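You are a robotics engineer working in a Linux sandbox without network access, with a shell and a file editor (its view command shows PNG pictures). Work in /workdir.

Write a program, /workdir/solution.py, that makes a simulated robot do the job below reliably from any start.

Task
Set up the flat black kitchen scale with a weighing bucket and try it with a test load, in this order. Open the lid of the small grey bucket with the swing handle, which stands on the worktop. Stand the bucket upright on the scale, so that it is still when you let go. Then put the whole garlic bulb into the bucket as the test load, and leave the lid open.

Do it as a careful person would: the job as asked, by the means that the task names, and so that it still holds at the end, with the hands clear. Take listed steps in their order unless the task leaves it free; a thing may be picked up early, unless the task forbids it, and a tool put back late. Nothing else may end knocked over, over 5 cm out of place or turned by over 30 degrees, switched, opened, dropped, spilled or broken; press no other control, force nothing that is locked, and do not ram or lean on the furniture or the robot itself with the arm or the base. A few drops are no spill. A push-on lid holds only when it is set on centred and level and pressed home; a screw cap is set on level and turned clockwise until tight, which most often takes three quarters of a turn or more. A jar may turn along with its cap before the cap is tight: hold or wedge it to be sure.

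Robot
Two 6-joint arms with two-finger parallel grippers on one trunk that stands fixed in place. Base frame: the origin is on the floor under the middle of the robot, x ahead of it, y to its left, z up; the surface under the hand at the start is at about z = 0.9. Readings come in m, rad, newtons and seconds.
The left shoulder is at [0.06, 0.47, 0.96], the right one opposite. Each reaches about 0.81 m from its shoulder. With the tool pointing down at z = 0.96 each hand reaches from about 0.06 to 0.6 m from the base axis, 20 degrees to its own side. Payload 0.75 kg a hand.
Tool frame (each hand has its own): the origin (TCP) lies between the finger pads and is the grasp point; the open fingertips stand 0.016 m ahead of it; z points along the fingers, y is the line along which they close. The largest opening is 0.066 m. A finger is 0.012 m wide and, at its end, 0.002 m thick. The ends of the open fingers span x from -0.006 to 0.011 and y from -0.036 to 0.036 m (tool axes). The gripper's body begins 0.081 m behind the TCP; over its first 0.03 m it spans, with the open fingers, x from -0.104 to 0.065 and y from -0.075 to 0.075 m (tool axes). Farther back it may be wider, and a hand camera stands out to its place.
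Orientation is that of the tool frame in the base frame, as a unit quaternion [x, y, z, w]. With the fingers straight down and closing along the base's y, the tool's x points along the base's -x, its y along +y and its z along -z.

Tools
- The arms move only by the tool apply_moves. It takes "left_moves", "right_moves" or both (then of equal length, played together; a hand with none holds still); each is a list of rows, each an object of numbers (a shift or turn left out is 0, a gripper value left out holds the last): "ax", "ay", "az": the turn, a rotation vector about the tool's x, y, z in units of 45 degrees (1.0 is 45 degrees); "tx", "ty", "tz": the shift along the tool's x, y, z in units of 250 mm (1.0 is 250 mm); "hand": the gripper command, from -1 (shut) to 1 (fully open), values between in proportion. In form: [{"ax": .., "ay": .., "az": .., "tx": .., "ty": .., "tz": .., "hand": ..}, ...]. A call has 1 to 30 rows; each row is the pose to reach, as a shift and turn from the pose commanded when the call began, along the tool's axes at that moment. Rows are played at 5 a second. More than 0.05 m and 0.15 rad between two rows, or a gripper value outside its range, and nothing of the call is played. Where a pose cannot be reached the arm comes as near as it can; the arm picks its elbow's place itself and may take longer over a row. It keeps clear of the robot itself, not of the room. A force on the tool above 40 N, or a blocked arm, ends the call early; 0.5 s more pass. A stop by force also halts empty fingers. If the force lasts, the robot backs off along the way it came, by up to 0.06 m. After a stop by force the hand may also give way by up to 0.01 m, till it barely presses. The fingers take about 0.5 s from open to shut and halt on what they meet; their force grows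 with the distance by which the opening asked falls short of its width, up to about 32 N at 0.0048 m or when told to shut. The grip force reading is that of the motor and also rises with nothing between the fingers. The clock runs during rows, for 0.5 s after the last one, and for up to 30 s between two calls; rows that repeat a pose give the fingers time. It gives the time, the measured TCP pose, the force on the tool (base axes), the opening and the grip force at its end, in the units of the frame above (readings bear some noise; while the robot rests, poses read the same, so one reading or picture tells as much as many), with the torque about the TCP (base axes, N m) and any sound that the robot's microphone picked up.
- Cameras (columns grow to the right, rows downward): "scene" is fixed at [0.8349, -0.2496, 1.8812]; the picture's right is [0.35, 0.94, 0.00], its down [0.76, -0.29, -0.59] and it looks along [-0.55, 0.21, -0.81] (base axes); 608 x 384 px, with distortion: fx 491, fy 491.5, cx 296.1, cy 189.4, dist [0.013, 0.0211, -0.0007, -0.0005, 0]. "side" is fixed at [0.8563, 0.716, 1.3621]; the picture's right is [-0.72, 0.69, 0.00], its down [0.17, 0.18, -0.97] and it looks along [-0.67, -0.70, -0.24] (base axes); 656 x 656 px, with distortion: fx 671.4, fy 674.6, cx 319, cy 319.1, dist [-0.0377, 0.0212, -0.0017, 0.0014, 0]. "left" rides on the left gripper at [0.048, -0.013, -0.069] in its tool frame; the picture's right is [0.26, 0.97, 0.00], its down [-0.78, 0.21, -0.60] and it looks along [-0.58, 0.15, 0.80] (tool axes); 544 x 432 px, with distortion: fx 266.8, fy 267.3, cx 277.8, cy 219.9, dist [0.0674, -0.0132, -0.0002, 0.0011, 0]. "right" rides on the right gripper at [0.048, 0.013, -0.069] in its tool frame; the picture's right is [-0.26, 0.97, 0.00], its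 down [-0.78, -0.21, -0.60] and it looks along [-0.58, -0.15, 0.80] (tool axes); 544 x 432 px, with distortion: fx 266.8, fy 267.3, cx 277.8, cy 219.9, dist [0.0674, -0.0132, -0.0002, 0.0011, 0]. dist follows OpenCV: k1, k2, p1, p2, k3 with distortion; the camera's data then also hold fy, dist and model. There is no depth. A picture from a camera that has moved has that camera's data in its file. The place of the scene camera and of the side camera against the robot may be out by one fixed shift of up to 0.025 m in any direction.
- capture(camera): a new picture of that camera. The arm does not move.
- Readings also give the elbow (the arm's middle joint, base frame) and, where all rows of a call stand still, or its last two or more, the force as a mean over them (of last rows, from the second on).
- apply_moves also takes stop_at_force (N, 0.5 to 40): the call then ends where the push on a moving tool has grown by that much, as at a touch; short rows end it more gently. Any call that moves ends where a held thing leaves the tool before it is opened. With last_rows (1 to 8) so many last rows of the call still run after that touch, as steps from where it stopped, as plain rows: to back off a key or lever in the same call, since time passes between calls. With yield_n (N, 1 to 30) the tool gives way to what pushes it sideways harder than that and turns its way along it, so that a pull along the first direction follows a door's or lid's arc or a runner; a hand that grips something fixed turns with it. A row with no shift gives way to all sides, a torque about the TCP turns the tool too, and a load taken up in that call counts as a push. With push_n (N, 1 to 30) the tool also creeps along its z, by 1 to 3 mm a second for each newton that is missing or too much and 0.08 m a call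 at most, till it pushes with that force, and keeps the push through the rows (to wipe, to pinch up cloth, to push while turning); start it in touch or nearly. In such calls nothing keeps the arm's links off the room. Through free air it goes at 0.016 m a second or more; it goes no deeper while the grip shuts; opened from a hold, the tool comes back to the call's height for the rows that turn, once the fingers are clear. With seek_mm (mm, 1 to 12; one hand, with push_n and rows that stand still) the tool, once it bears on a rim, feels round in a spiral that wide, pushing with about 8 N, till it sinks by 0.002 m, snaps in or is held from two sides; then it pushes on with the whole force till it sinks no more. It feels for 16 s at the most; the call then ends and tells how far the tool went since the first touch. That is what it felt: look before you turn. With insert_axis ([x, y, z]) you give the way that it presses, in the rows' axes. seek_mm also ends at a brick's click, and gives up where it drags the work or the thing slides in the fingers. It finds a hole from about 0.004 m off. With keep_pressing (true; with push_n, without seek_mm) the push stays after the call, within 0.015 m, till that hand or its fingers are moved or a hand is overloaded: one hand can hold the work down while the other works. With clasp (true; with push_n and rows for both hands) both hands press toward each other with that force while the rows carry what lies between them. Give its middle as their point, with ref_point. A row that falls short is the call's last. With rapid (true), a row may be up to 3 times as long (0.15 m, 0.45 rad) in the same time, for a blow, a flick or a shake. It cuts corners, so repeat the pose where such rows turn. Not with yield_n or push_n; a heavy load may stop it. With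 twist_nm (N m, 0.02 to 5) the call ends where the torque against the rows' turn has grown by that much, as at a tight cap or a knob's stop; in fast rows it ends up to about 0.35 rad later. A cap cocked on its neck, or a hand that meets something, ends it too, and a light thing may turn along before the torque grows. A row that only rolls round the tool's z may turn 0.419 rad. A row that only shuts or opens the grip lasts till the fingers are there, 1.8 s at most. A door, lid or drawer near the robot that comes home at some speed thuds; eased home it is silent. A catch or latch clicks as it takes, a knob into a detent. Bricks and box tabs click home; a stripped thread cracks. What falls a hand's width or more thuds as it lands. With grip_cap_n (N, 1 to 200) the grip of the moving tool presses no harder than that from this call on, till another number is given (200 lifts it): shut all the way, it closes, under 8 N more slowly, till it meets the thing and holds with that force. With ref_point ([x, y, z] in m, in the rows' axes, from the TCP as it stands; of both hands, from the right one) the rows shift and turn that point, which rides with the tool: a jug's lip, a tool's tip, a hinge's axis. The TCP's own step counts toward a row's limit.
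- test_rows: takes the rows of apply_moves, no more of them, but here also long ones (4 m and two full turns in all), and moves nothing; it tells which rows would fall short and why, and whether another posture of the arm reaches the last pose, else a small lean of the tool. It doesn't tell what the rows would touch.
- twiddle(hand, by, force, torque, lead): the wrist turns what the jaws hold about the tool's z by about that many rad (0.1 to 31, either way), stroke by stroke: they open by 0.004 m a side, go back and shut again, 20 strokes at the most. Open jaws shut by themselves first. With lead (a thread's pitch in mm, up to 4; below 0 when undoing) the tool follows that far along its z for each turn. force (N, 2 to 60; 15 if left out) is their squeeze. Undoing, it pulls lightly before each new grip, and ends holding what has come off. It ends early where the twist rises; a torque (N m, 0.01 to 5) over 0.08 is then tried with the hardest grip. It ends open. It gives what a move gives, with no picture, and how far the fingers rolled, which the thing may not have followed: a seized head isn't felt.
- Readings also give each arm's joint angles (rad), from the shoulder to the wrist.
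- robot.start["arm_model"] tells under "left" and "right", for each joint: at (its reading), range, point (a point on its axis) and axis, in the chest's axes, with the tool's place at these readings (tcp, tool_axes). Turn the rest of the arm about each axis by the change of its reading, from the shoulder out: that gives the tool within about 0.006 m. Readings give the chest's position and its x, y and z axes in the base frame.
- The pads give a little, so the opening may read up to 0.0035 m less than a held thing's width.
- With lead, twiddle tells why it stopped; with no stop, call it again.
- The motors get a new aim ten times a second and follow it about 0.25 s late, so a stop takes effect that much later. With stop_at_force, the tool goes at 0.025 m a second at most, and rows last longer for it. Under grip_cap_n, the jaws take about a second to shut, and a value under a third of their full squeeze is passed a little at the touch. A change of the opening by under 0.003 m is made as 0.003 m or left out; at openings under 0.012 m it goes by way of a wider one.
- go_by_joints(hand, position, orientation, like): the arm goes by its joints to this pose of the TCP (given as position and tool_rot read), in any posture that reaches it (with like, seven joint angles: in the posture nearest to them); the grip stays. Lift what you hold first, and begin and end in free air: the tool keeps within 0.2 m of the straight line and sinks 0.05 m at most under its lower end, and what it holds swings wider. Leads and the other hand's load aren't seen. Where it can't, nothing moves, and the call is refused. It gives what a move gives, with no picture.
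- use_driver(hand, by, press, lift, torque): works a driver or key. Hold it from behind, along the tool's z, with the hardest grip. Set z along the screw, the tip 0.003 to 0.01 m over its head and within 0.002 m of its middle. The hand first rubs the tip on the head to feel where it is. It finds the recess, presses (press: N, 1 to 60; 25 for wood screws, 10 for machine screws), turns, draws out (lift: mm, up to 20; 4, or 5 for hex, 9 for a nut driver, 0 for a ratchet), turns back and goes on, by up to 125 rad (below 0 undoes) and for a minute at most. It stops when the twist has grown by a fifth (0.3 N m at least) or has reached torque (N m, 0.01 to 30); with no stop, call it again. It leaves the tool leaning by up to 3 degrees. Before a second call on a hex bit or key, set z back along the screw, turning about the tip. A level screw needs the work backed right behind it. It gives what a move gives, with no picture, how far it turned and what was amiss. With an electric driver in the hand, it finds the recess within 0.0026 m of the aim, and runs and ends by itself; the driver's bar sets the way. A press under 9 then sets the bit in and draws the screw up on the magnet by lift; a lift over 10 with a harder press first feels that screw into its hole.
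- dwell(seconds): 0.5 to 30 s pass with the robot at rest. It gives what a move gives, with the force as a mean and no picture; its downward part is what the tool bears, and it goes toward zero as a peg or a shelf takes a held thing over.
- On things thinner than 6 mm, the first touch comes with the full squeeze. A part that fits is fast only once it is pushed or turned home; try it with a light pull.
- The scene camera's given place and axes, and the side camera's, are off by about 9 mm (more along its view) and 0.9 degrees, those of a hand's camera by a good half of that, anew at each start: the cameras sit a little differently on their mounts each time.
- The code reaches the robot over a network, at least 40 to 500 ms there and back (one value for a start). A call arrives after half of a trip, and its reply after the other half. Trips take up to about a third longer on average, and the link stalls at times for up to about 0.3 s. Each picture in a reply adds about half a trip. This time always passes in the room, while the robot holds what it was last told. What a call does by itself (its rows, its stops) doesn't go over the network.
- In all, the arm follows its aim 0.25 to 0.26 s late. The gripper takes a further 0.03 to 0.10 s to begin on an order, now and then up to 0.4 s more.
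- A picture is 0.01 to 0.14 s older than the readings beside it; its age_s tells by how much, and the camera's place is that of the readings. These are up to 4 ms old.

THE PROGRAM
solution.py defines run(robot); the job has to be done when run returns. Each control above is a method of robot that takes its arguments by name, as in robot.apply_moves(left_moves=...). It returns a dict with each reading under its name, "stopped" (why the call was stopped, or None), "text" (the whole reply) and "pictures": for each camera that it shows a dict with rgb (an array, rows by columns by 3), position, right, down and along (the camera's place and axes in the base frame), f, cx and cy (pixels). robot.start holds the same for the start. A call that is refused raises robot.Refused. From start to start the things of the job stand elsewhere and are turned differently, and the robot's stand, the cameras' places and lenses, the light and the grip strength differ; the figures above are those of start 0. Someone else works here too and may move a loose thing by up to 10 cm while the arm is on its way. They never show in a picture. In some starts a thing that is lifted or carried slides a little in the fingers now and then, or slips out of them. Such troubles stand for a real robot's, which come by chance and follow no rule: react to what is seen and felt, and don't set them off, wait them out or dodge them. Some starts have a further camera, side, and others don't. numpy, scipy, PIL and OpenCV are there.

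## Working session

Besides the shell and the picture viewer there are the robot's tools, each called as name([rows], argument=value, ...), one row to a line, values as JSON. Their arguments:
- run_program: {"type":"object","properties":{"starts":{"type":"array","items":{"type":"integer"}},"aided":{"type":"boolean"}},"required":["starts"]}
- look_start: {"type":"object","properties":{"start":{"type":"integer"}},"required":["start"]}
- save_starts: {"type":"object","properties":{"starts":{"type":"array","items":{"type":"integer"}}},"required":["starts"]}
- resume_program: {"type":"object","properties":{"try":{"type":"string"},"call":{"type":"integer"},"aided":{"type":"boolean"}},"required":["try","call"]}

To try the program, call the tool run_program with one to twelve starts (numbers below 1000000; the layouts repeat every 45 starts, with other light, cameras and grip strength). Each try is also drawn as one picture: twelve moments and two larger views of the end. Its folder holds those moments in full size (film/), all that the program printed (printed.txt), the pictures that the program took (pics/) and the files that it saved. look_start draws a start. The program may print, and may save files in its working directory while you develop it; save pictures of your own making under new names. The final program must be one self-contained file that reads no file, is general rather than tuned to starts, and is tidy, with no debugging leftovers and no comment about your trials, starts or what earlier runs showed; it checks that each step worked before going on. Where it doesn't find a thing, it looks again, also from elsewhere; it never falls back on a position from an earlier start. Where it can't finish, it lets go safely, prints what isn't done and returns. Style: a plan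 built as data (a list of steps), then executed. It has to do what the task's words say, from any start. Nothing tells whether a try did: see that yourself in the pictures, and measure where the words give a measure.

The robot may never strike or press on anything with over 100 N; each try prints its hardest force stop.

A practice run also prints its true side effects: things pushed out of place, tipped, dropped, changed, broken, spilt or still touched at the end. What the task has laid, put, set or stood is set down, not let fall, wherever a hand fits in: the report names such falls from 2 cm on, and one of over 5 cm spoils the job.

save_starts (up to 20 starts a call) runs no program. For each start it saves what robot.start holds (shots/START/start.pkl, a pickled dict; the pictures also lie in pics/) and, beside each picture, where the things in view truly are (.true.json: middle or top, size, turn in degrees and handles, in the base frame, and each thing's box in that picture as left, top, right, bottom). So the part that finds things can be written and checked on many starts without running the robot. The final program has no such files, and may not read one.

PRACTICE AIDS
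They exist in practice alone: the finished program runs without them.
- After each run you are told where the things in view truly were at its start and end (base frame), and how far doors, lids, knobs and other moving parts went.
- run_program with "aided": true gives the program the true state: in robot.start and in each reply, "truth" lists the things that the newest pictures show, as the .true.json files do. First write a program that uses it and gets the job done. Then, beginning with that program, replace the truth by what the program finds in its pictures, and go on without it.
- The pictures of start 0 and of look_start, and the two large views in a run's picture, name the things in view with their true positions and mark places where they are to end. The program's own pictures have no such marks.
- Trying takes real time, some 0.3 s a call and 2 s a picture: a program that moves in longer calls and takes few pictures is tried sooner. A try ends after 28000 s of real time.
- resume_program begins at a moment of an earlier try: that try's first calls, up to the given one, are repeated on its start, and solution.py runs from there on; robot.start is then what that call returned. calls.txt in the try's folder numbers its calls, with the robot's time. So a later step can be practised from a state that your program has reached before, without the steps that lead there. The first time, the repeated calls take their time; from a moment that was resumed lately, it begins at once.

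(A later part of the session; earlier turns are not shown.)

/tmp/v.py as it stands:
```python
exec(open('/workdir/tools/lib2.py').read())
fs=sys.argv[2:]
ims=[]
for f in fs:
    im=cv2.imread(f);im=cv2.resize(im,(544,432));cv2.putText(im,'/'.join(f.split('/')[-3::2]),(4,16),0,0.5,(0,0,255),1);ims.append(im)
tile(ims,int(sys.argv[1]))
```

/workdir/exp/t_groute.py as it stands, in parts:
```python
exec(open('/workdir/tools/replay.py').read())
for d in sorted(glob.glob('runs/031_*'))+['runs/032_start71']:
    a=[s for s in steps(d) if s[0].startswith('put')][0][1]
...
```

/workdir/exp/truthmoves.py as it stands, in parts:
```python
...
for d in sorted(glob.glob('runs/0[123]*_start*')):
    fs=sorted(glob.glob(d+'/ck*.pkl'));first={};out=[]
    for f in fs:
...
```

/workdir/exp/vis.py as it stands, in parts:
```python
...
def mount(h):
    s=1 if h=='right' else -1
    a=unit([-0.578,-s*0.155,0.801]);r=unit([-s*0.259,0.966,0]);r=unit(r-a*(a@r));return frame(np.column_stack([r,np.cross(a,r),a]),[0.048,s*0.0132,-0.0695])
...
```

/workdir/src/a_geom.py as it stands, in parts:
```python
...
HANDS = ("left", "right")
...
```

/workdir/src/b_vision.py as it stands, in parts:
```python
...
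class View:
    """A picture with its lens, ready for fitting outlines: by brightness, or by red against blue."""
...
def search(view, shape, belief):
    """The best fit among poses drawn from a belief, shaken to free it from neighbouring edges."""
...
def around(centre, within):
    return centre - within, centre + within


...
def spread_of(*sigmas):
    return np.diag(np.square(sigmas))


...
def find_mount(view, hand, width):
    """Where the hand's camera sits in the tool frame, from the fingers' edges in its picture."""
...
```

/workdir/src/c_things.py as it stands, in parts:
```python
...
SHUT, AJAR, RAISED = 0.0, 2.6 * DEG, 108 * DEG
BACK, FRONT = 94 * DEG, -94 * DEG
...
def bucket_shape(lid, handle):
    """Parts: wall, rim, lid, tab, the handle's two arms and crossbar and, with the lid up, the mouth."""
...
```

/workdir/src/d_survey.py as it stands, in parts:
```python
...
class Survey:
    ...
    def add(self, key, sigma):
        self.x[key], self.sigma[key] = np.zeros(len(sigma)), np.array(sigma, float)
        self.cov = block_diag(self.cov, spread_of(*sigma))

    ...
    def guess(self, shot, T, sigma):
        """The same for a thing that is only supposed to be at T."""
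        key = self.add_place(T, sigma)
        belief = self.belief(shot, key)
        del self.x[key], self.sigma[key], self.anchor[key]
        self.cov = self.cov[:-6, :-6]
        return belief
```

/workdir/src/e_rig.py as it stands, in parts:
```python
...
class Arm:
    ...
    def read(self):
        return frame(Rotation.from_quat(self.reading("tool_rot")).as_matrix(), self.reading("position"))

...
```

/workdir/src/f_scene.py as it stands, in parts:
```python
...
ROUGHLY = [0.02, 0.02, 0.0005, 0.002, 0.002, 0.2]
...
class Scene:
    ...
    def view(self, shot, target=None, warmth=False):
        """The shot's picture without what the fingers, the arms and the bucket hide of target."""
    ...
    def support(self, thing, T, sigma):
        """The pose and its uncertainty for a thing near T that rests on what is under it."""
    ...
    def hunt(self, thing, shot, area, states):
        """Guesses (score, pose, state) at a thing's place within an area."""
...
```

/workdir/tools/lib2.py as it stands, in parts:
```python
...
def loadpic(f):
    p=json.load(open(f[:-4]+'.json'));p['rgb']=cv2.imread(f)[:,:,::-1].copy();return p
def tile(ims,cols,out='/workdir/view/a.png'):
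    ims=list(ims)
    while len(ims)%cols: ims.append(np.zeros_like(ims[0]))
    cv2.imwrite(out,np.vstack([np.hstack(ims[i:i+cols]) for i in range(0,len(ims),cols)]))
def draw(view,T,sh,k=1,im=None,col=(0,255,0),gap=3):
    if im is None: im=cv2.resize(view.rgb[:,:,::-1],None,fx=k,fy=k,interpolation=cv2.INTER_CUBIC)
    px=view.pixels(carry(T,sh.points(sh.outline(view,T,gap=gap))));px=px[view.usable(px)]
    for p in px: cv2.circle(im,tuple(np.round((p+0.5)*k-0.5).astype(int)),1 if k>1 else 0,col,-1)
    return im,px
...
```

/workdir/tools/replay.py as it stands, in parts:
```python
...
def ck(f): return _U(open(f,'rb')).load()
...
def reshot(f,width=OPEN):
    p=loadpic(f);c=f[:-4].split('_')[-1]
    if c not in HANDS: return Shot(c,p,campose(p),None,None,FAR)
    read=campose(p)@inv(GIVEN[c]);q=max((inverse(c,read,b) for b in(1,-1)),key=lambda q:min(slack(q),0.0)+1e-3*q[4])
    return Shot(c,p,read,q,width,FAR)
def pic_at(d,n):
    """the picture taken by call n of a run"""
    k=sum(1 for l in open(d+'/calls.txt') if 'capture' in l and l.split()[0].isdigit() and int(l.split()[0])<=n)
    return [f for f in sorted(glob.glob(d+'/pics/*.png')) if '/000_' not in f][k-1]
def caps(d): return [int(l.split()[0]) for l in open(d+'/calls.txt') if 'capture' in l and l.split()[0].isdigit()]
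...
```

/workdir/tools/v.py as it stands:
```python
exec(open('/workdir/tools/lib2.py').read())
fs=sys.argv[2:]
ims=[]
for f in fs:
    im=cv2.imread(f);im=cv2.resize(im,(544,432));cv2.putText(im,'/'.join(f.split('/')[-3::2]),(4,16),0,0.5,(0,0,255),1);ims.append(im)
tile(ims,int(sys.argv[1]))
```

View /workdir/runs/036_start44/film.png

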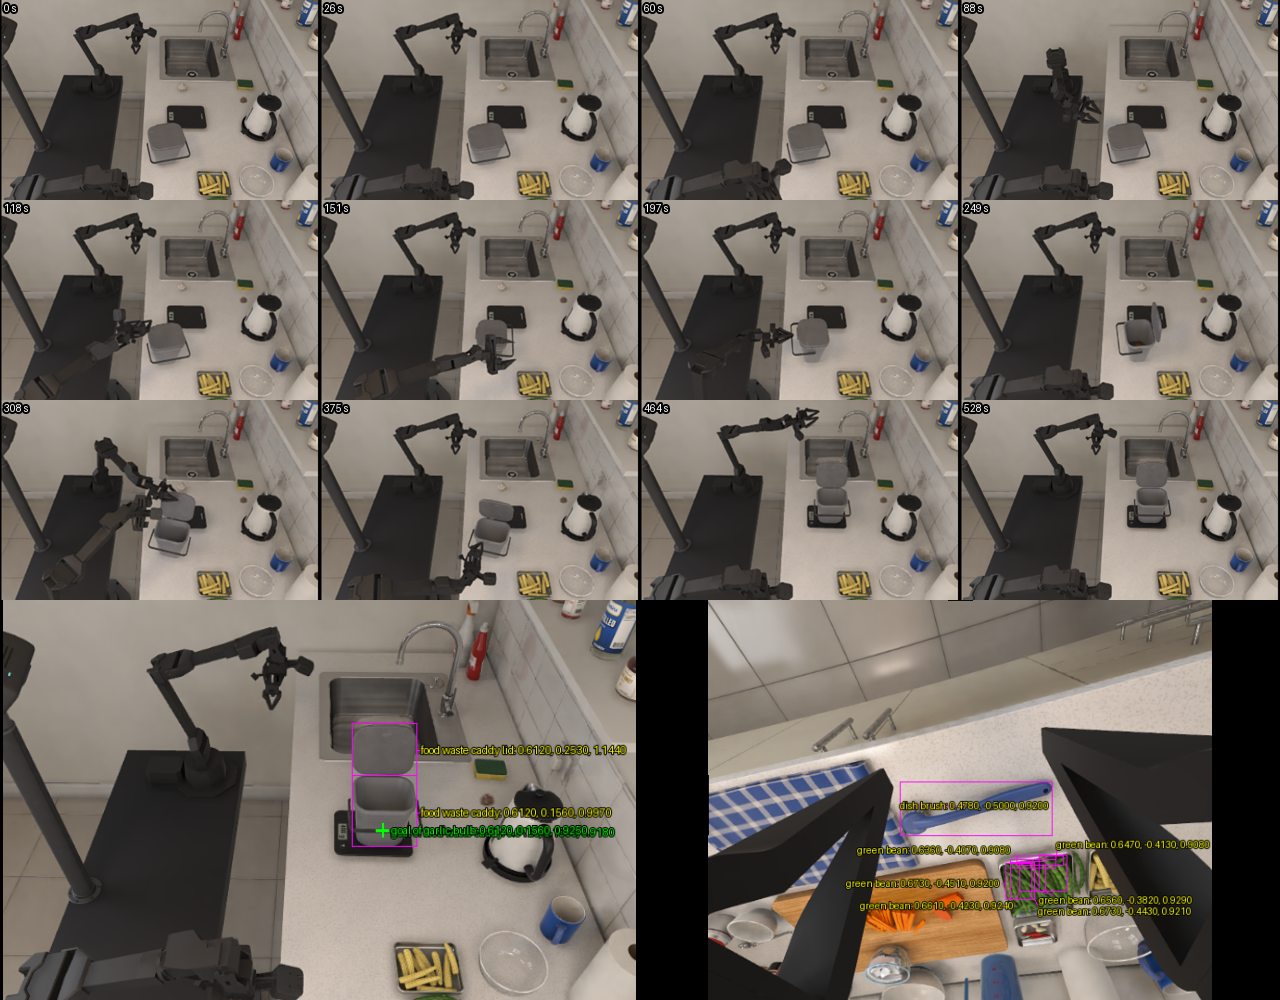

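View /workdir/runs/036_start38/film.png

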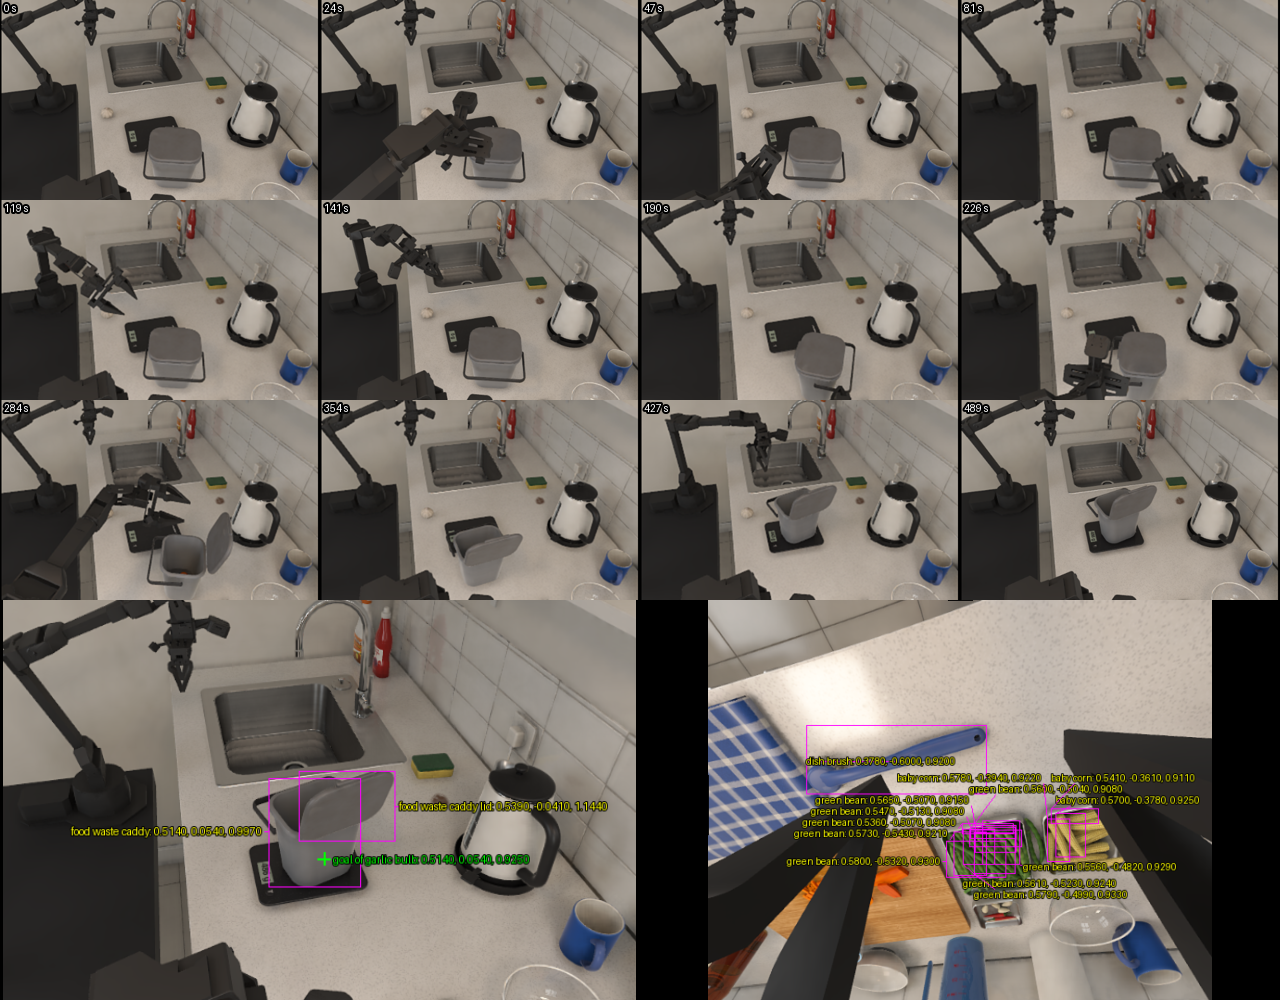

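```bash
cd /workdir && cp solution.py exp/final_036.py && ls runs/036_start44 && ls runs/036_start44/pics | grep png | tr '\n' ' ' && sed -n '135,175p' runs/036_start44/calls.txt | cut -c1-150
```

```text
calls.txt
film
film.png
pics
printed.txt
solution.py
000_left.png 000_right.png 000_scene.png 000_side.png 001_left.png 002_right.png 003_scene.png 004_side.png 005_scene.png 006_side.png 008_right.png 009_scene.png 010_side.png 014_left.png 019_right.png 021_right.png 024_right.png 030_left.png 032_left.png 035_left.png 039_left.png 040_scene.png 041_side.png 043_left.png 044_scene.png 045_side.png 046_scene.png 047_side.png 049_left.png 057_right.png 076_right.png 077_right.png 080_right.png 091_right.png 092_right.png 096_right.png 114_right.png 115_right.png 118_right.png 119_right.png 130_right.png 131_right.png 137_left.png 151_left.png 152_left.png 157_left.png 163_right.png 164_right.png 170_right.png 174_scene.png 175_side.png 182_left.png 185_right.png 197_right.png 198_right.png 201_right.png 202_right.png 211_right.png 212_right.png 217_left.png 224_right.png 225_right.png 229_right.png 232_right.png 234_right.png 236_right.png 239_right.png 241_right.png 243_right.png 244_right.png 246_right.png 252_right.png 258_left.png 262_left.png 274_scene.png 282_left.png 284_left.png 285_left.png 286_left.png 135 299.8 s apply_moves
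136 300.6 s apply_moves
137 304.2 s apply_moves
138 304.2 s capture
139 304.3 s capture
140 307.8 s apply_moves
141 309.1 s apply_moves
142 311.3 s apply_moves
143 312.1 s apply_moves
144 312.2 s capture
145 315.2 s apply_moves
146 317.4 s apply_moves
147 319.6 s apply_moves
148 319.7 s capture
149 319.8 s capture
150 327.3 s apply_moves
151 328.2 s go_by_joints
152 332.0 s apply_moves
153 333.0 s go_by_joints
154 337.4 s apply_moves
155 337.4 s capture
156 347.3 s apply_moves
157 351.6 s apply_moves
158 351.6 s capture
159 354.1 s apply_moves
160 355.6 s apply_moves
161 356.4 s apply_moves
162 357.2 s apply_moves
163 358.7 s apply_moves
164 360.2 s apply_moves
165 362.6 s apply_moves
166 364.0 s apply_moves
167 365.4 s apply_moves
168 369.4 s apply_moves
169 369.4 s capture
170 369.5 s capture
171 374.9 s apply_moves
172 374.9 s capture
173 376.1 s capture
174 377.4 s apply_moves
175 378.7 s apply_moves
```

```bash
cd /workdir && P=runs/036_start44/pics; python3 tools/v.py 4 $P/157_left.png $P/163_right.png $P/170_right.png $P/174_scene.png $P/175_side.png $P/182_left.png $P/185_right.png $P/197_right.png $P/201_right.png $P/211_right.png $P/217_left.png $P/229_right.png
```

```text
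(no output)
```

View /workdir/view/a.png

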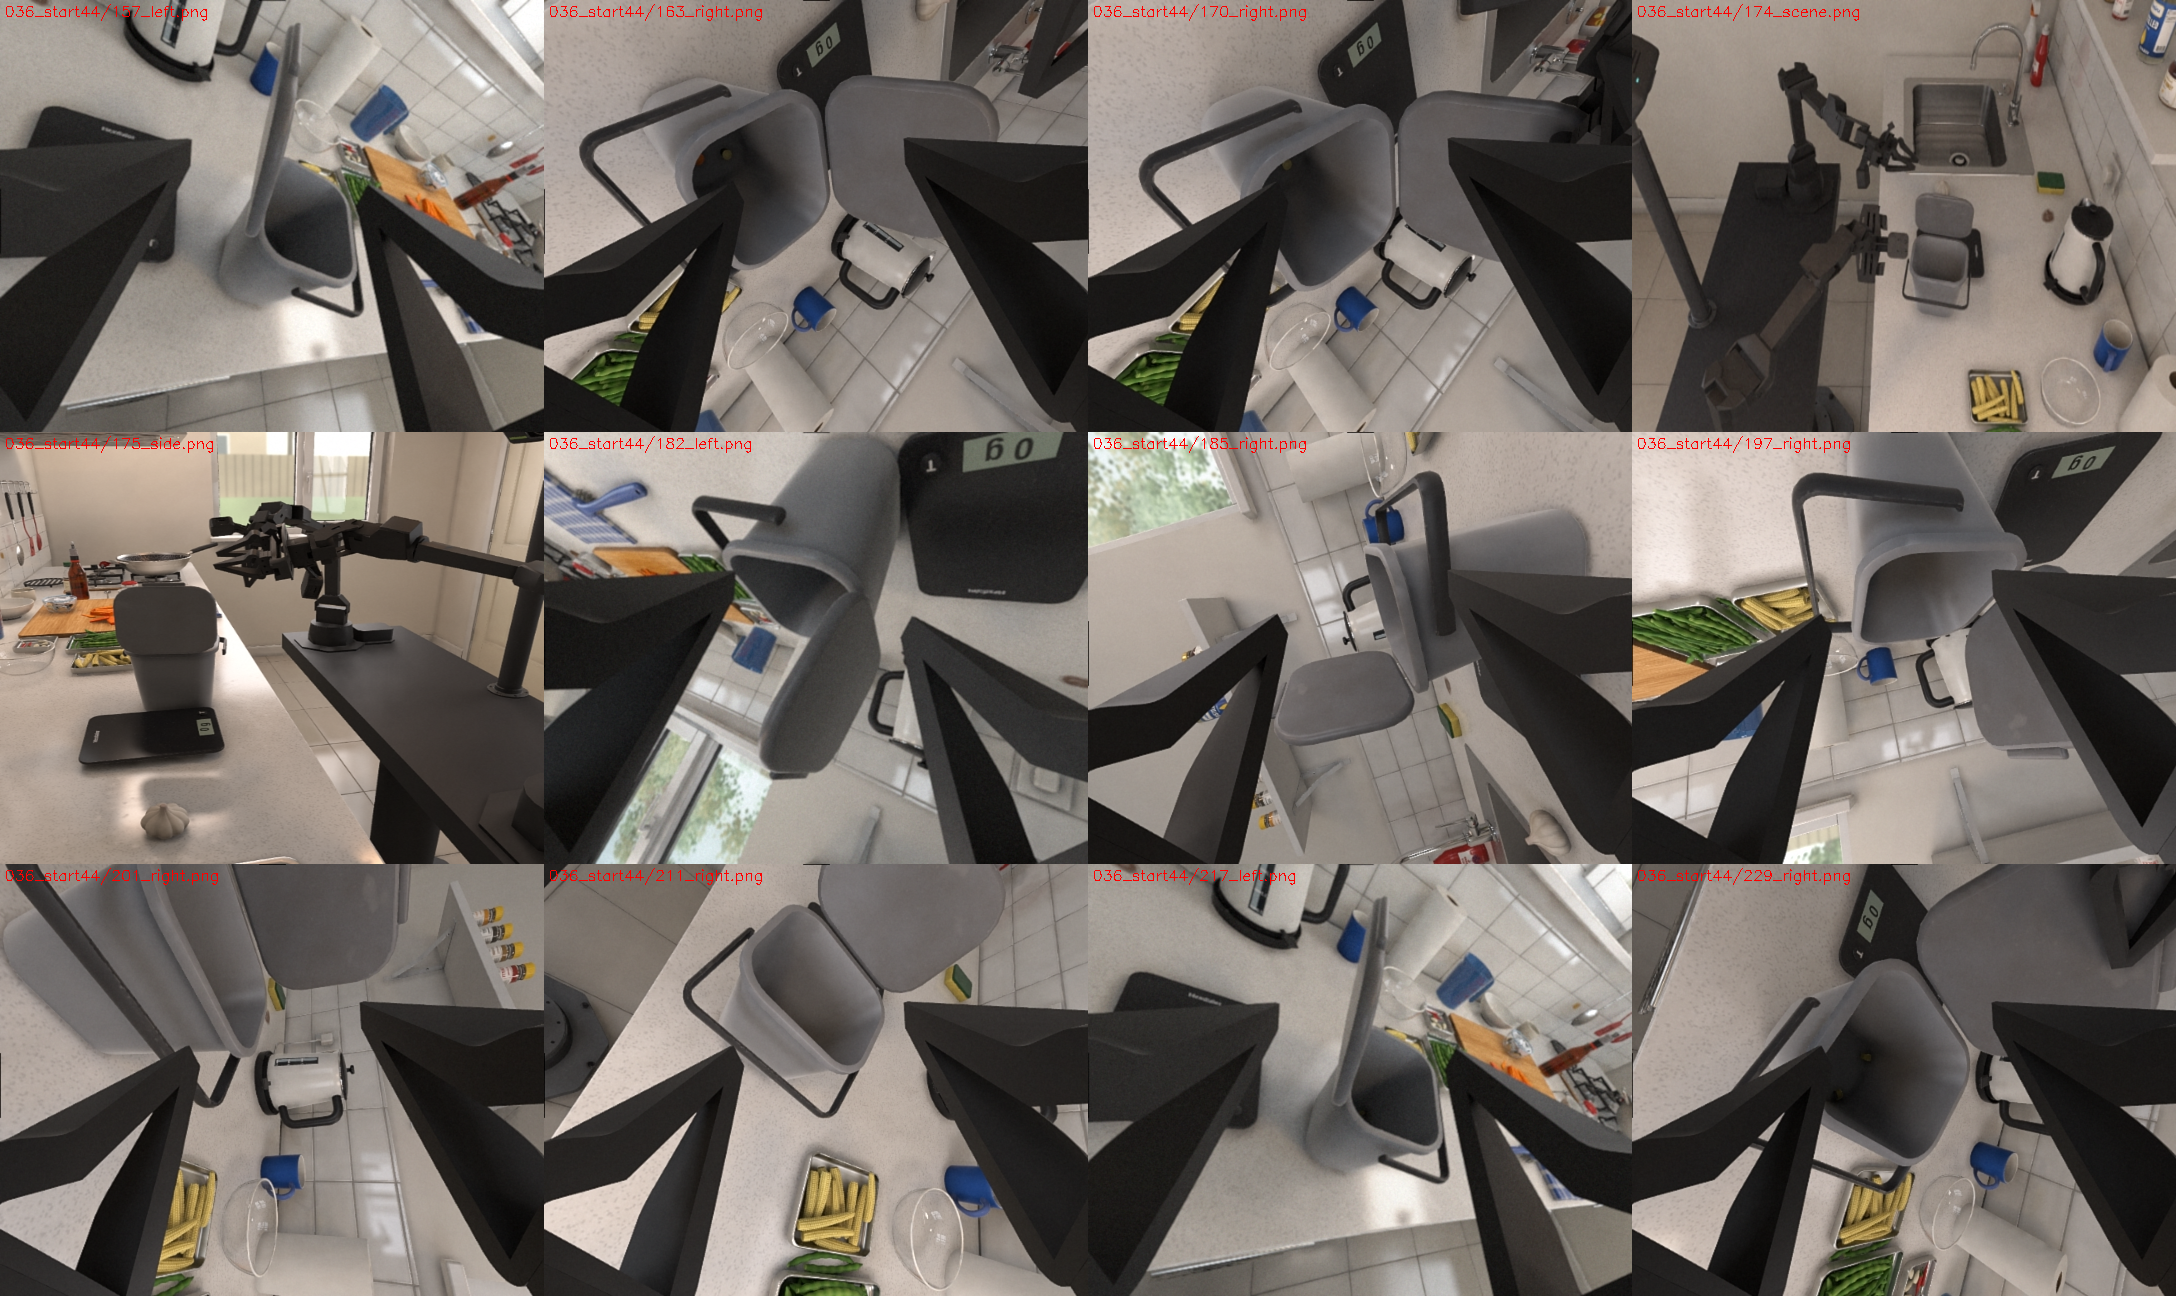

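```bash
cd /workdir && cat tools/lib2.py; echo ------; cat tools/mkbench.py | head -40; echo ------; cat tools/bench.py | head -40; echo -----; cat runs/036_start44/pics/182_left.json; echo; cat tools/replay.py | head -30
```

```text
import json,glob,sys,pickle,time,os
for _f in sorted(glob.glob('/workdir/src/[a-h]_*.py')): exec(compile(open(_f).read(),_f,'exec'))
np.set_printoptions(precision=4,suppress=True,linewidth=170)
def shot(s):
    d=pickle.load(open(f'/workdir/shots/{s}/start.pkl','rb'));T={}
    for f in glob.glob(f'/workdir/shots/{s}/pics/*.true.json'):
        for t in json.load(open(f))['things']: T.setdefault(t['name'],t)
    return d,T
def loadpic(f):
    p=json.load(open(f[:-4]+'.json'));p['rgb']=cv2.imread(f)[:,:,::-1].copy();return p
def tile(ims,cols,out='/workdir/view/a.png'):
    ims=list(ims)
    while len(ims)%cols: ims.append(np.zeros_like(ims[0]))
    cv2.imwrite(out,np.vstack([np.hstack(ims[i:i+cols]) for i in range(0,len(ims),cols)]))
def draw(view,T,sh,k=1,im=None,col=(0,255,0),gap=3):
    if im is None: im=cv2.resize(view.rgb[:,:,::-1],None,fx=k,fy=k,interpolation=cv2.INTER_CUBIC)
    px=view.pixels(carry(T,sh.points(sh.outline(view,T,gap=gap))));px=px[view.usable(px)]
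    for p in px: cv2.circle(im,tuple(np.round((p+0.5)*k-0.5).astype(int)),1 if k>1 else 0,col,-1)
    return im,px
def cropto(im,px,k,size=400):
    c=(px.min(0)+px.max(0))/2*k;r=(px.max(0)-px.min(0)).max()*0.6*k
    M=np.array([[1,0,r-c[0]],[0,1,r-c[1]]])*size/(2*r);return cv2.warpAffine(im,M,(size,size),flags=cv2.INTER_AREA)
------
exec(open('tools/lib2.py').read())
B=bucket_shape();D=[];rng=np.random.default_rng(0)
def hop(v,f,bel,n):
    for i in range(n):
        T=f.T@step(rng.multivariate_normal(np.zeros(6),inv(f.weight/100+inv(bel[1]))));g=Fit(v,B,T,bel,(3,2,1.3,1))
        if g.score>f.score: f=g
    return f
def add(pic,h,M,w,mean,cov):
    v=View(pic)
    for P in both_fingers(np.vstack([FINGER,FINGER_ROOT]),w): v.cover(carry(inv(M),P))
    f=search(v,B,(mean,cov))
    if f.count<100: return
    f=hop(v,f,(mean,cov),25);D.append(({k:pic[k] for k in('rgb','f','fy','cx','cy','dist')},v.free,f.T,cov,f.quality))
for st in(9,6,27):
    run=f'runs/009_start{st}';F=pickle.load(open(run+'/fixes.pkl','rb'));S=Survey();W=F[0]['W'];key=S.add_place(W,[.01,.01,.0005,.002,.002,.07])
    for h in HANDS: S.mount[h]=find_mount(View(loadpic(f'{run}/pics/000_{h}.png')),h,.066)
    for f in F[::2]: add(f['pic'],f['h'],S.mount[f['h']],f['w'],*S.belief(Shot(None,f['h'],f['read'],f['q']),key))
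n,T,sv,arms,rd,extra=pickle.load(open('runs/010_start6/cp1.pkl','rb'))
S=Survey();S.mount=sv['mount'];key=S.add_place(sv['anchor'][0],[.01,.01,.0005,.002,.002,.07])
for f,(s,*r) in zip(sorted(glob.glob('runs/010_start6/pics/*_right.png'))[2:],sv['sights'][:4]): add(loadpic(f),'right',S.mount['right'],.066,*S.belief(Shot(**s),key))
pickle.dump(D,open('/tmp/bench.pkl','wb'));print(len(D),np.round(sorted(d[4] for d in D),2),[round(d[4],2) for d in D[-4:]])
------
def bench(fn,reps=2):
    D=pickle.load(open('/tmp/bench.pkl','rb'));rng=np.random.default_rng(5);E=[];t=time.time();B=bucket_shape()
    for pic,free,T,cov,q in D:
        v=View(pic);v.free=free
        for r in range(reps):
            f=fn(v,B,(T@step(rng.multivariate_normal(np.zeros(6),cov)),cov));E.append((1000*norm(carry(f.T,B.corners)-carry(T,B.corners),axis=1).max(),f.quality,q))
    E=np.array(E);print('n',len(E),'bad>3mm',(E[:,0]>3).sum(),'>8mm',(E[:,0]>8).sum(),'%.2fs'%((time.time()-t)/len(E)),E[E[:,0]>3][:12].round(2).tolist())
-----
{"position": [0.3443, 0.1808, 1.1695], "right": [0.4143, 0.8188, -0.3973], "down": [0.4122, 0.2204, 0.8841], "along": [0.8114, -0.53, -0.2463], "f": 266.8, "cx": 277.8, "cy": 219.9, "fy": 267.3, "dist": [0.0674, -0.0132, -0.0002, 0.0011, 0], "model": "radial", "age_s": 0.024}
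exec(open('/workdir/tools/lib2.py').read())
class _U(pickle.Unpickler):
    def persistent_load(s,k): return None if k in('NOPIC','SPY') else globals()[k]
def ck(f): return _U(open(f,'rb')).load()
def campose(p): return frame(Rotation.from_matrix(np.column_stack([p['right'],p['down'],p['along']])).as_matrix(),p['position'])
_d=shot(0)[0]
GIVEN={h:inv(frame(Rotation.from_quat(_d[h+'_tool_rot']).as_matrix(),_d[h+'_position']))@campose(_d['pictures'][h]) for h in HANDS}
FAR=np.array([[0,0,-9,0.01]])
def reshot(f,width=OPEN):
    p=loadpic(f);c=f[:-4].split('_')[-1]
    if c not in HANDS: return Shot(c,p,campose(p),None,None,FAR)
    read=campose(p)@inv(GIVEN[c]);q=max((inverse(c,read,b) for b in(1,-1)),key=lambda q:min(slack(q),0.0)+1e-3*q[4])
    return Shot(c,p,read,q,width,FAR)
def pic_at(d,n):
    """the picture taken by call n of a run"""
    k=sum(1 for l in open(d+'/calls.txt') if 'capture' in l and l.split()[0].isdigit() and int(l.split()[0])<=n)
    return [f for f in sorted(glob.glob(d+'/pics/*.png')) if '/000_' not in f][k-1]
def caps(d): return [int(l.split()[0]) for l in open(d+'/calls.txt') if 'capture' in l and l.split()[0].isdigit()]
def steps(d):
    """(name, first call, last call, job before, job after) for each step of a run"""
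    name=None;out=[]
    for l in open(d+'/log.txt'):
        if not l.startswith(' '): name=l.strip()
        elif ' clock ' in l: a=int(l.split()[0][1:])
        elif ' cpu ' in l: out.append((name,a,int(l.split()[0][1:])))
    return out
def moves(d):
    M=[]
    with open(d+'/moves.pkl','rb') as f:
        try:
```

```bash
cd /workdir && cat > tools/t_state.py <<'E'
exec(open('/workdir/tools/replay.py').read())
SH={k:bucket_shape(*k) for k in product((SHUT,AJAR,RAISED),(BACK,FRONT))}
ST=[(SHUT,BACK),(SHUT,FRONT),(AJAR,FRONT),(RAISED,FRONT)]
out=[]
for d in sorted(glob.glob('runs/031_*')+glob.glob('runs/034_*'))[int(sys.argv[1])::2]:
    C=caps(d);done=set()
    for f in sorted(glob.glob(d+'/ck*.pkl'))[1:]:
        n,T,job=ck(f);sc=job.scene;b=job.bucket
        if b.key is None: continue
        b.shapes=SH
        for c in [c for c in C if c<=n][-1:]+[c for c in C if c>n][:1]:
            p=pic_at(d,c)
            if c in done or p[:-4].split('_')[-1] not in HANDS: continue
            done.add(c);s=reshot(p);view=sc.view(s,b.centre);bel=sc.survey.guess(s,*sc.support(b,b.pose,ROUGHLY))
            fits=[search(view,SH[k],bel) for k in ST];t=ST.index(b.state)
            if fits[t].quality>.42 and fits[t].count>80: out.append((p,t,[(f.quality,f.count,f.strain,f.score) for f in fits]))
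pickle.dump(out,open('/tmp/state%s.pkl'%sys.argv[1],'wb'));print(len(out))
E
export OMP_NUM_THREADS=1; time (python3 tools/t_state.py 0 & python3 tools/t_state.py 1; wait)
```

```text
126
131
real	4m17.740s
user	8m11.940s
sys	0m8.999s
```

```bash
cd /workdir && cat > tools/t_state2.py <<'E'
import pickle,numpy as np
D=pickle.load(open('/tmp/state0.pkl','rb'))+pickle.load(open('/tmp/state1.pkl','rb'))
F=np.array([d[2] for d in D]);t=np.array([d[1] for d in D]);q,n,st,sc=np.moveaxis(F,-1,0)
print(np.bincount(t))
def rep(name,S):
    up=t==3;m=S[:,3]-S[:,1:3].max(1);m2=S[:,3]-S[np.arange(len(t)),t]
    h=np.where(t==0,S[:,0]-S[:,1],S[:,1:3].max(1)-S[:,0])[t<3]
    print(name,'raised: low',np.round(np.sort(m[up])[:7],3),'med %.3f'%np.median(m[up]),'| down: high',np.round(np.sort(m2[~up])[-6:],3),'med %.3f'%np.median(m2[~up]),'| handle',np.round(np.sort(h)[:4],3),'med %.3f'%np.median(h))
rep('now ',sc-.006*st)
for base in(.3,.35,.4,.45): rep('b%.2f'%base,(q-base)*n/n.mean(1,keepdims=True)-.008*st)
S=sc-.006*st;m=S[:,3]-S[:,1:3].max(1)
for i in np.argsort(np.where(t==3,m,9))[:6]: print(D[i][0],np.round(F[i,:,:3],2).tolist())
E
python3 tools/t_state2.py
```

```text
[ 38  44  44 131]
now  raised: low [-0.194 -0.111 -0.111 -0.096 -0.095 -0.086 -0.078] med 0.118 | down: high [-0.1   -0.077 -0.075 -0.071 -0.07  -0.046] med -0.233 | handle [-0.044 -0.034 -0.021 -0.006] med 0.133
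b0.30 raised: low [-0.056  0.     0.042  0.044  0.049  0.053  0.053] med 0.237 | down: high [-0.025 -0.021 -0.016 -0.014 -0.013  0.018] med -0.223 | handle [0.076 0.076 0.082 0.083] med 0.194
b0.35 raised: low [-0.094 -0.039 -0.021  0.011  0.021  0.028  0.038] med 0.217 | down: high [-0.04  -0.036 -0.033 -0.031 -0.028  0.002] med -0.240 | handle [0.062 0.062 0.067 0.069] med 0.189
b0.40 raised: low [-0.132 -0.084 -0.078 -0.028 -0.025 -0.017 -0.011] med 0.193 | down: high [-0.054 -0.052 -0.052 -0.046 -0.042 -0.014] med -0.256 | handle [0.048 0.049 0.051 0.053] med 0.177
b0.45 raised: low [-0.17  -0.147 -0.117 -0.073 -0.07  -0.066 -0.063] med 0.184 | down: high [-0.072 -0.069 -0.067 -0.061 -0.056 -0.029] med -0.271 | handle [0.028 0.033 0.034 0.034] med 0.164
runs/031_start59/pics/195_left.png [[0.79, 149.0, 8.85], [0.8, 115.0, 3.72], [0.87, 91.0, 3.17], [0.48, 330.0, 0.22]]
runs/034_start108/pics/215_left.png [[0.37, 103.0, 5.16], [0.7, 67.0, 1.41], [0.53, 66.0, 3.8], [0.46, 138.0, 1.92]]
runs/034_start75/pics/187_right.png [[0.5, 158.0, 10.57], [0.72, 138.0, 1.76], [0.67, 128.0, 8.34], [0.51, 360.0, 0.47]]
runs/034_start77/pics/205_left.png [[0.69, 166.0, 3.21], [0.74, 141.0, 3.1], [0.7, 130.0, 5.07], [0.57, 331.0, 3.33]]
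runs/031_start61/pics/181_left.png [[0.78, 94.0, 1.69], [0.75, 165.0, 3.96], [0.84, 159.0, 2.28], [0.74, 270.0, 8.89]]
runs/031_start65/pics/196_left.png [[0.7, 107.0, 15.84], [0.7, 94.0, 1.52], [0.68, 88.0, 5.31], [0.53, 207.0, 4.21]]
```

```bash
cd /workdir && python3 - <<'E'
import re
s=open('tools/t_state2.py').read()
s=s.replace("F=np.array","""import re,glob
def ispeek(p):
    d=p.split('/pics')[0];C=[int(l.split()[0]) for l in open(d+'/calls.txt') if 'capture' in l and l.split()[0].isdigit()]
    P=[f for f in sorted(glob.glob(d+'/pics/*.png')) if '/000_' not in f]
    return '#%d peek'%C[P.index(p)] in open(d+'/log.txt').read()
D=[d for d in D if not ispeek(d[0])]
F=np.array""",1)
s=s.replace("for base in(.3,.35,.4,.45)","for base in(.25,.3,.35,.4)")
s+="""
S=(q-.33)*n/n.mean(1,keepdims=True)-.008*st;m=S[:,3]-S[np.arange(len(t)),t]
print()
for i in np.argsort(np.where(t!=3,-m,9))[:5]: print(D[i][0],t[i],np.round(F[i,:,:3],2).tolist())
"""
open('tools/t_state2.py','w').write(s)
E
python3 tools/t_state2.py
cat > /tmp/t44.py <<'E'
exec(open('/workdir/tools/replay.py').read())
SH={k:bucket_shape(*k) for k in product((SHUT,AJAR,RAISED),(BACK,FRONT))}
ST=[(SHUT,BACK),(SHUT,FRONT),(AJAR,FRONT),(RAISED,FRONT)]
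n,T,job=ck(sorted(glob.glob('runs/034_start77/ck*.pkl'))[0]);sc=job.scene;b=job.bucket;P='runs/036_start44/pics/'
for h in HANDS: sc.survey.mount[h]=find_mount(View(loadpic(P+'000_%s.png'%h)),h,.066)
ims=[]
for f in('182_left','185_right','197_right','201_right','211_right'):
    s=reshot(P+f+'.png');g=sc.hunt(b,s,around(np.array([.52,-.02]),.14),[ST[3]])[0]
    view=sc.view(s);bel=sc.survey.guess(s,*sc.support(b,g[1],ROUGHLY));f0=search(view,SH[ST[3]],bel)
    fits=[search(view,SH[k],(f0.T,spread_of(.02,.02,.003,.01,.01,.2))) for k in ST];print(f,np.round([(f.quality,f.count,f.strain) for f in fits],2).tolist())
    ims+=[draw(view,fits[k].T,SH[ST[k]])[0] for k in(2,3)]
tile(ims[:4],4)
E
python3 /tmp/t44.py
```

```text
[ 38  44  44 109]
now  raised: low [-0.027 -0.024  0.009  0.024  0.032  0.033  0.042] med 0.124 | down: high [-0.1   -0.077 -0.075 -0.071 -0.07  -0.046] med -0.233 | handle [-0.044 -0.034 -0.021 -0.006] med 0.133
b0.25 raised: low [0.045 0.054 0.054 0.068 0.081 0.088 0.094] med 0.262 | down: high [-0.01  -0.006 -0.001 -0.     0.006  0.033] med -0.200 | handle [0.068 0.074 0.09  0.091] med 0.211
b0.30 raised: low [0.044 0.053 0.053 0.054 0.065 0.072 0.089] med 0.247 | down: high [-0.025 -0.021 -0.016 -0.014 -0.013  0.018] med -0.223 | handle [0.076 0.076 0.082 0.083] med 0.194
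b0.35 raised: low [0.038 0.043 0.048 0.052 0.054 0.056 0.085] med 0.230 | down: high [-0.04  -0.036 -0.033 -0.031 -0.028  0.002] med -0.240 | handle [0.062 0.062 0.067 0.069] med 0.189
b0.40 raised: low [0.023 0.032 0.04  0.042 0.051 0.054 0.081] med 0.213 | down: high [-0.054 -0.052 -0.052 -0.046 -0.042 -0.014] med -0.256 | handle [0.048 0.049 0.051 0.053] med 0.177
runs/034_start111/pics/103_right.png [[0.39, 196.0, 1.9], [0.55, 295.0, 12.57], [0.47, 319.0, 12.12], [0.64, 391.0, 26.8]]
runs/034_start116/pics/104_right.png [[0.45, 212.0, 11.65], [0.52, 311.0, 38.67], [0.39, 357.0, 26.01], [0.58, 407.0, 50.44]]
runs/034_start77/pics/135_left.png [[0.38, 268.0, 4.4], [0.49, 219.0, 4.6], [0.41, 224.0, 5.36], [0.52, 303.0, 7.93]]
runs/031_start66/pics/102_right.png [[0.48, 198.0, 8.47], [0.56, 287.0, 12.95], [0.45, 312.0, 10.66], [0.68, 379.0, 25.64]]
runs/034_start108/pics/184_right.png [[0.4, 175.0, 1.24], [0.63, 223.0, 0.37], [0.68, 222.0, 0.33], [0.71, 226.0, 0.21]]
runs/034_start77/pics/176_right.png [[0.62, 122.0, 0.14], [0.73, 213.0, 0.03], [0.78, 212.0, 0.02], [0.82, 217.0, 0.11]]

runs/034_start116/pics/066_right.png 1 [[0.61, 163.0, 0.71], [0.64, 221.0, 0.3], [0.62, 226.0, 0.27], [0.57, 291.0, 0.36]]
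runs/031_start50/pics/087_right.png 1 [[0.69, 165.0, 0.48], [0.68, 240.0, 0.57], [0.62, 243.0, 0.05], [0.58, 307.0, 0.26]]
runs/034_start77/pics/075_left.png 1 [[0.72, 137.0, 1.77], [0.71, 211.0, 1.55], [0.71, 238.0, 2.12], [0.6, 297.0, 4.16]]
runs/031_start57/pics/057_right.png 1 [[0.65, 164.0, 0.43], [0.65, 232.0, 0.27], [0.59, 235.0, 0.85], [0.56, 302.0, 0.62]]
runs/031_start63/pics/075_right.png 1 [[0.67, 159.0, 1.01], [0.67, 220.0, 0.97], [0.6, 225.0, 1.15], [0.56, 288.0, 0.15]]
182_left [[0.33, 289.0, 0.85], [0.54, 248.0, 0.61], [0.58, 247.0, 1.39], [0.51, 336.0, 0.01]]
185_right [[0.4, 222.0, 0.15], [0.55, 237.0, 0.07], [0.51, 237.0, 0.18], [0.56, 336.0, 0.03]]
197_right [[0.31, 245.0, 2.73], [0.51, 286.0, 0.08], [0.57, 287.0, 0.11], [0.58, 351.0, 0.02]]
201_right [[0.46, 196.0, 0.84], [0.64, 297.0, 0.73], [0.62, 296.0, 0.55], [0.64, 394.0, 0.31]]
211_right [[0.42, 176.0, 13.51], [0.57, 279.0, 3.18], [0.57, 280.0, 0.4], [0.73, 381.0, 0.0]]
```

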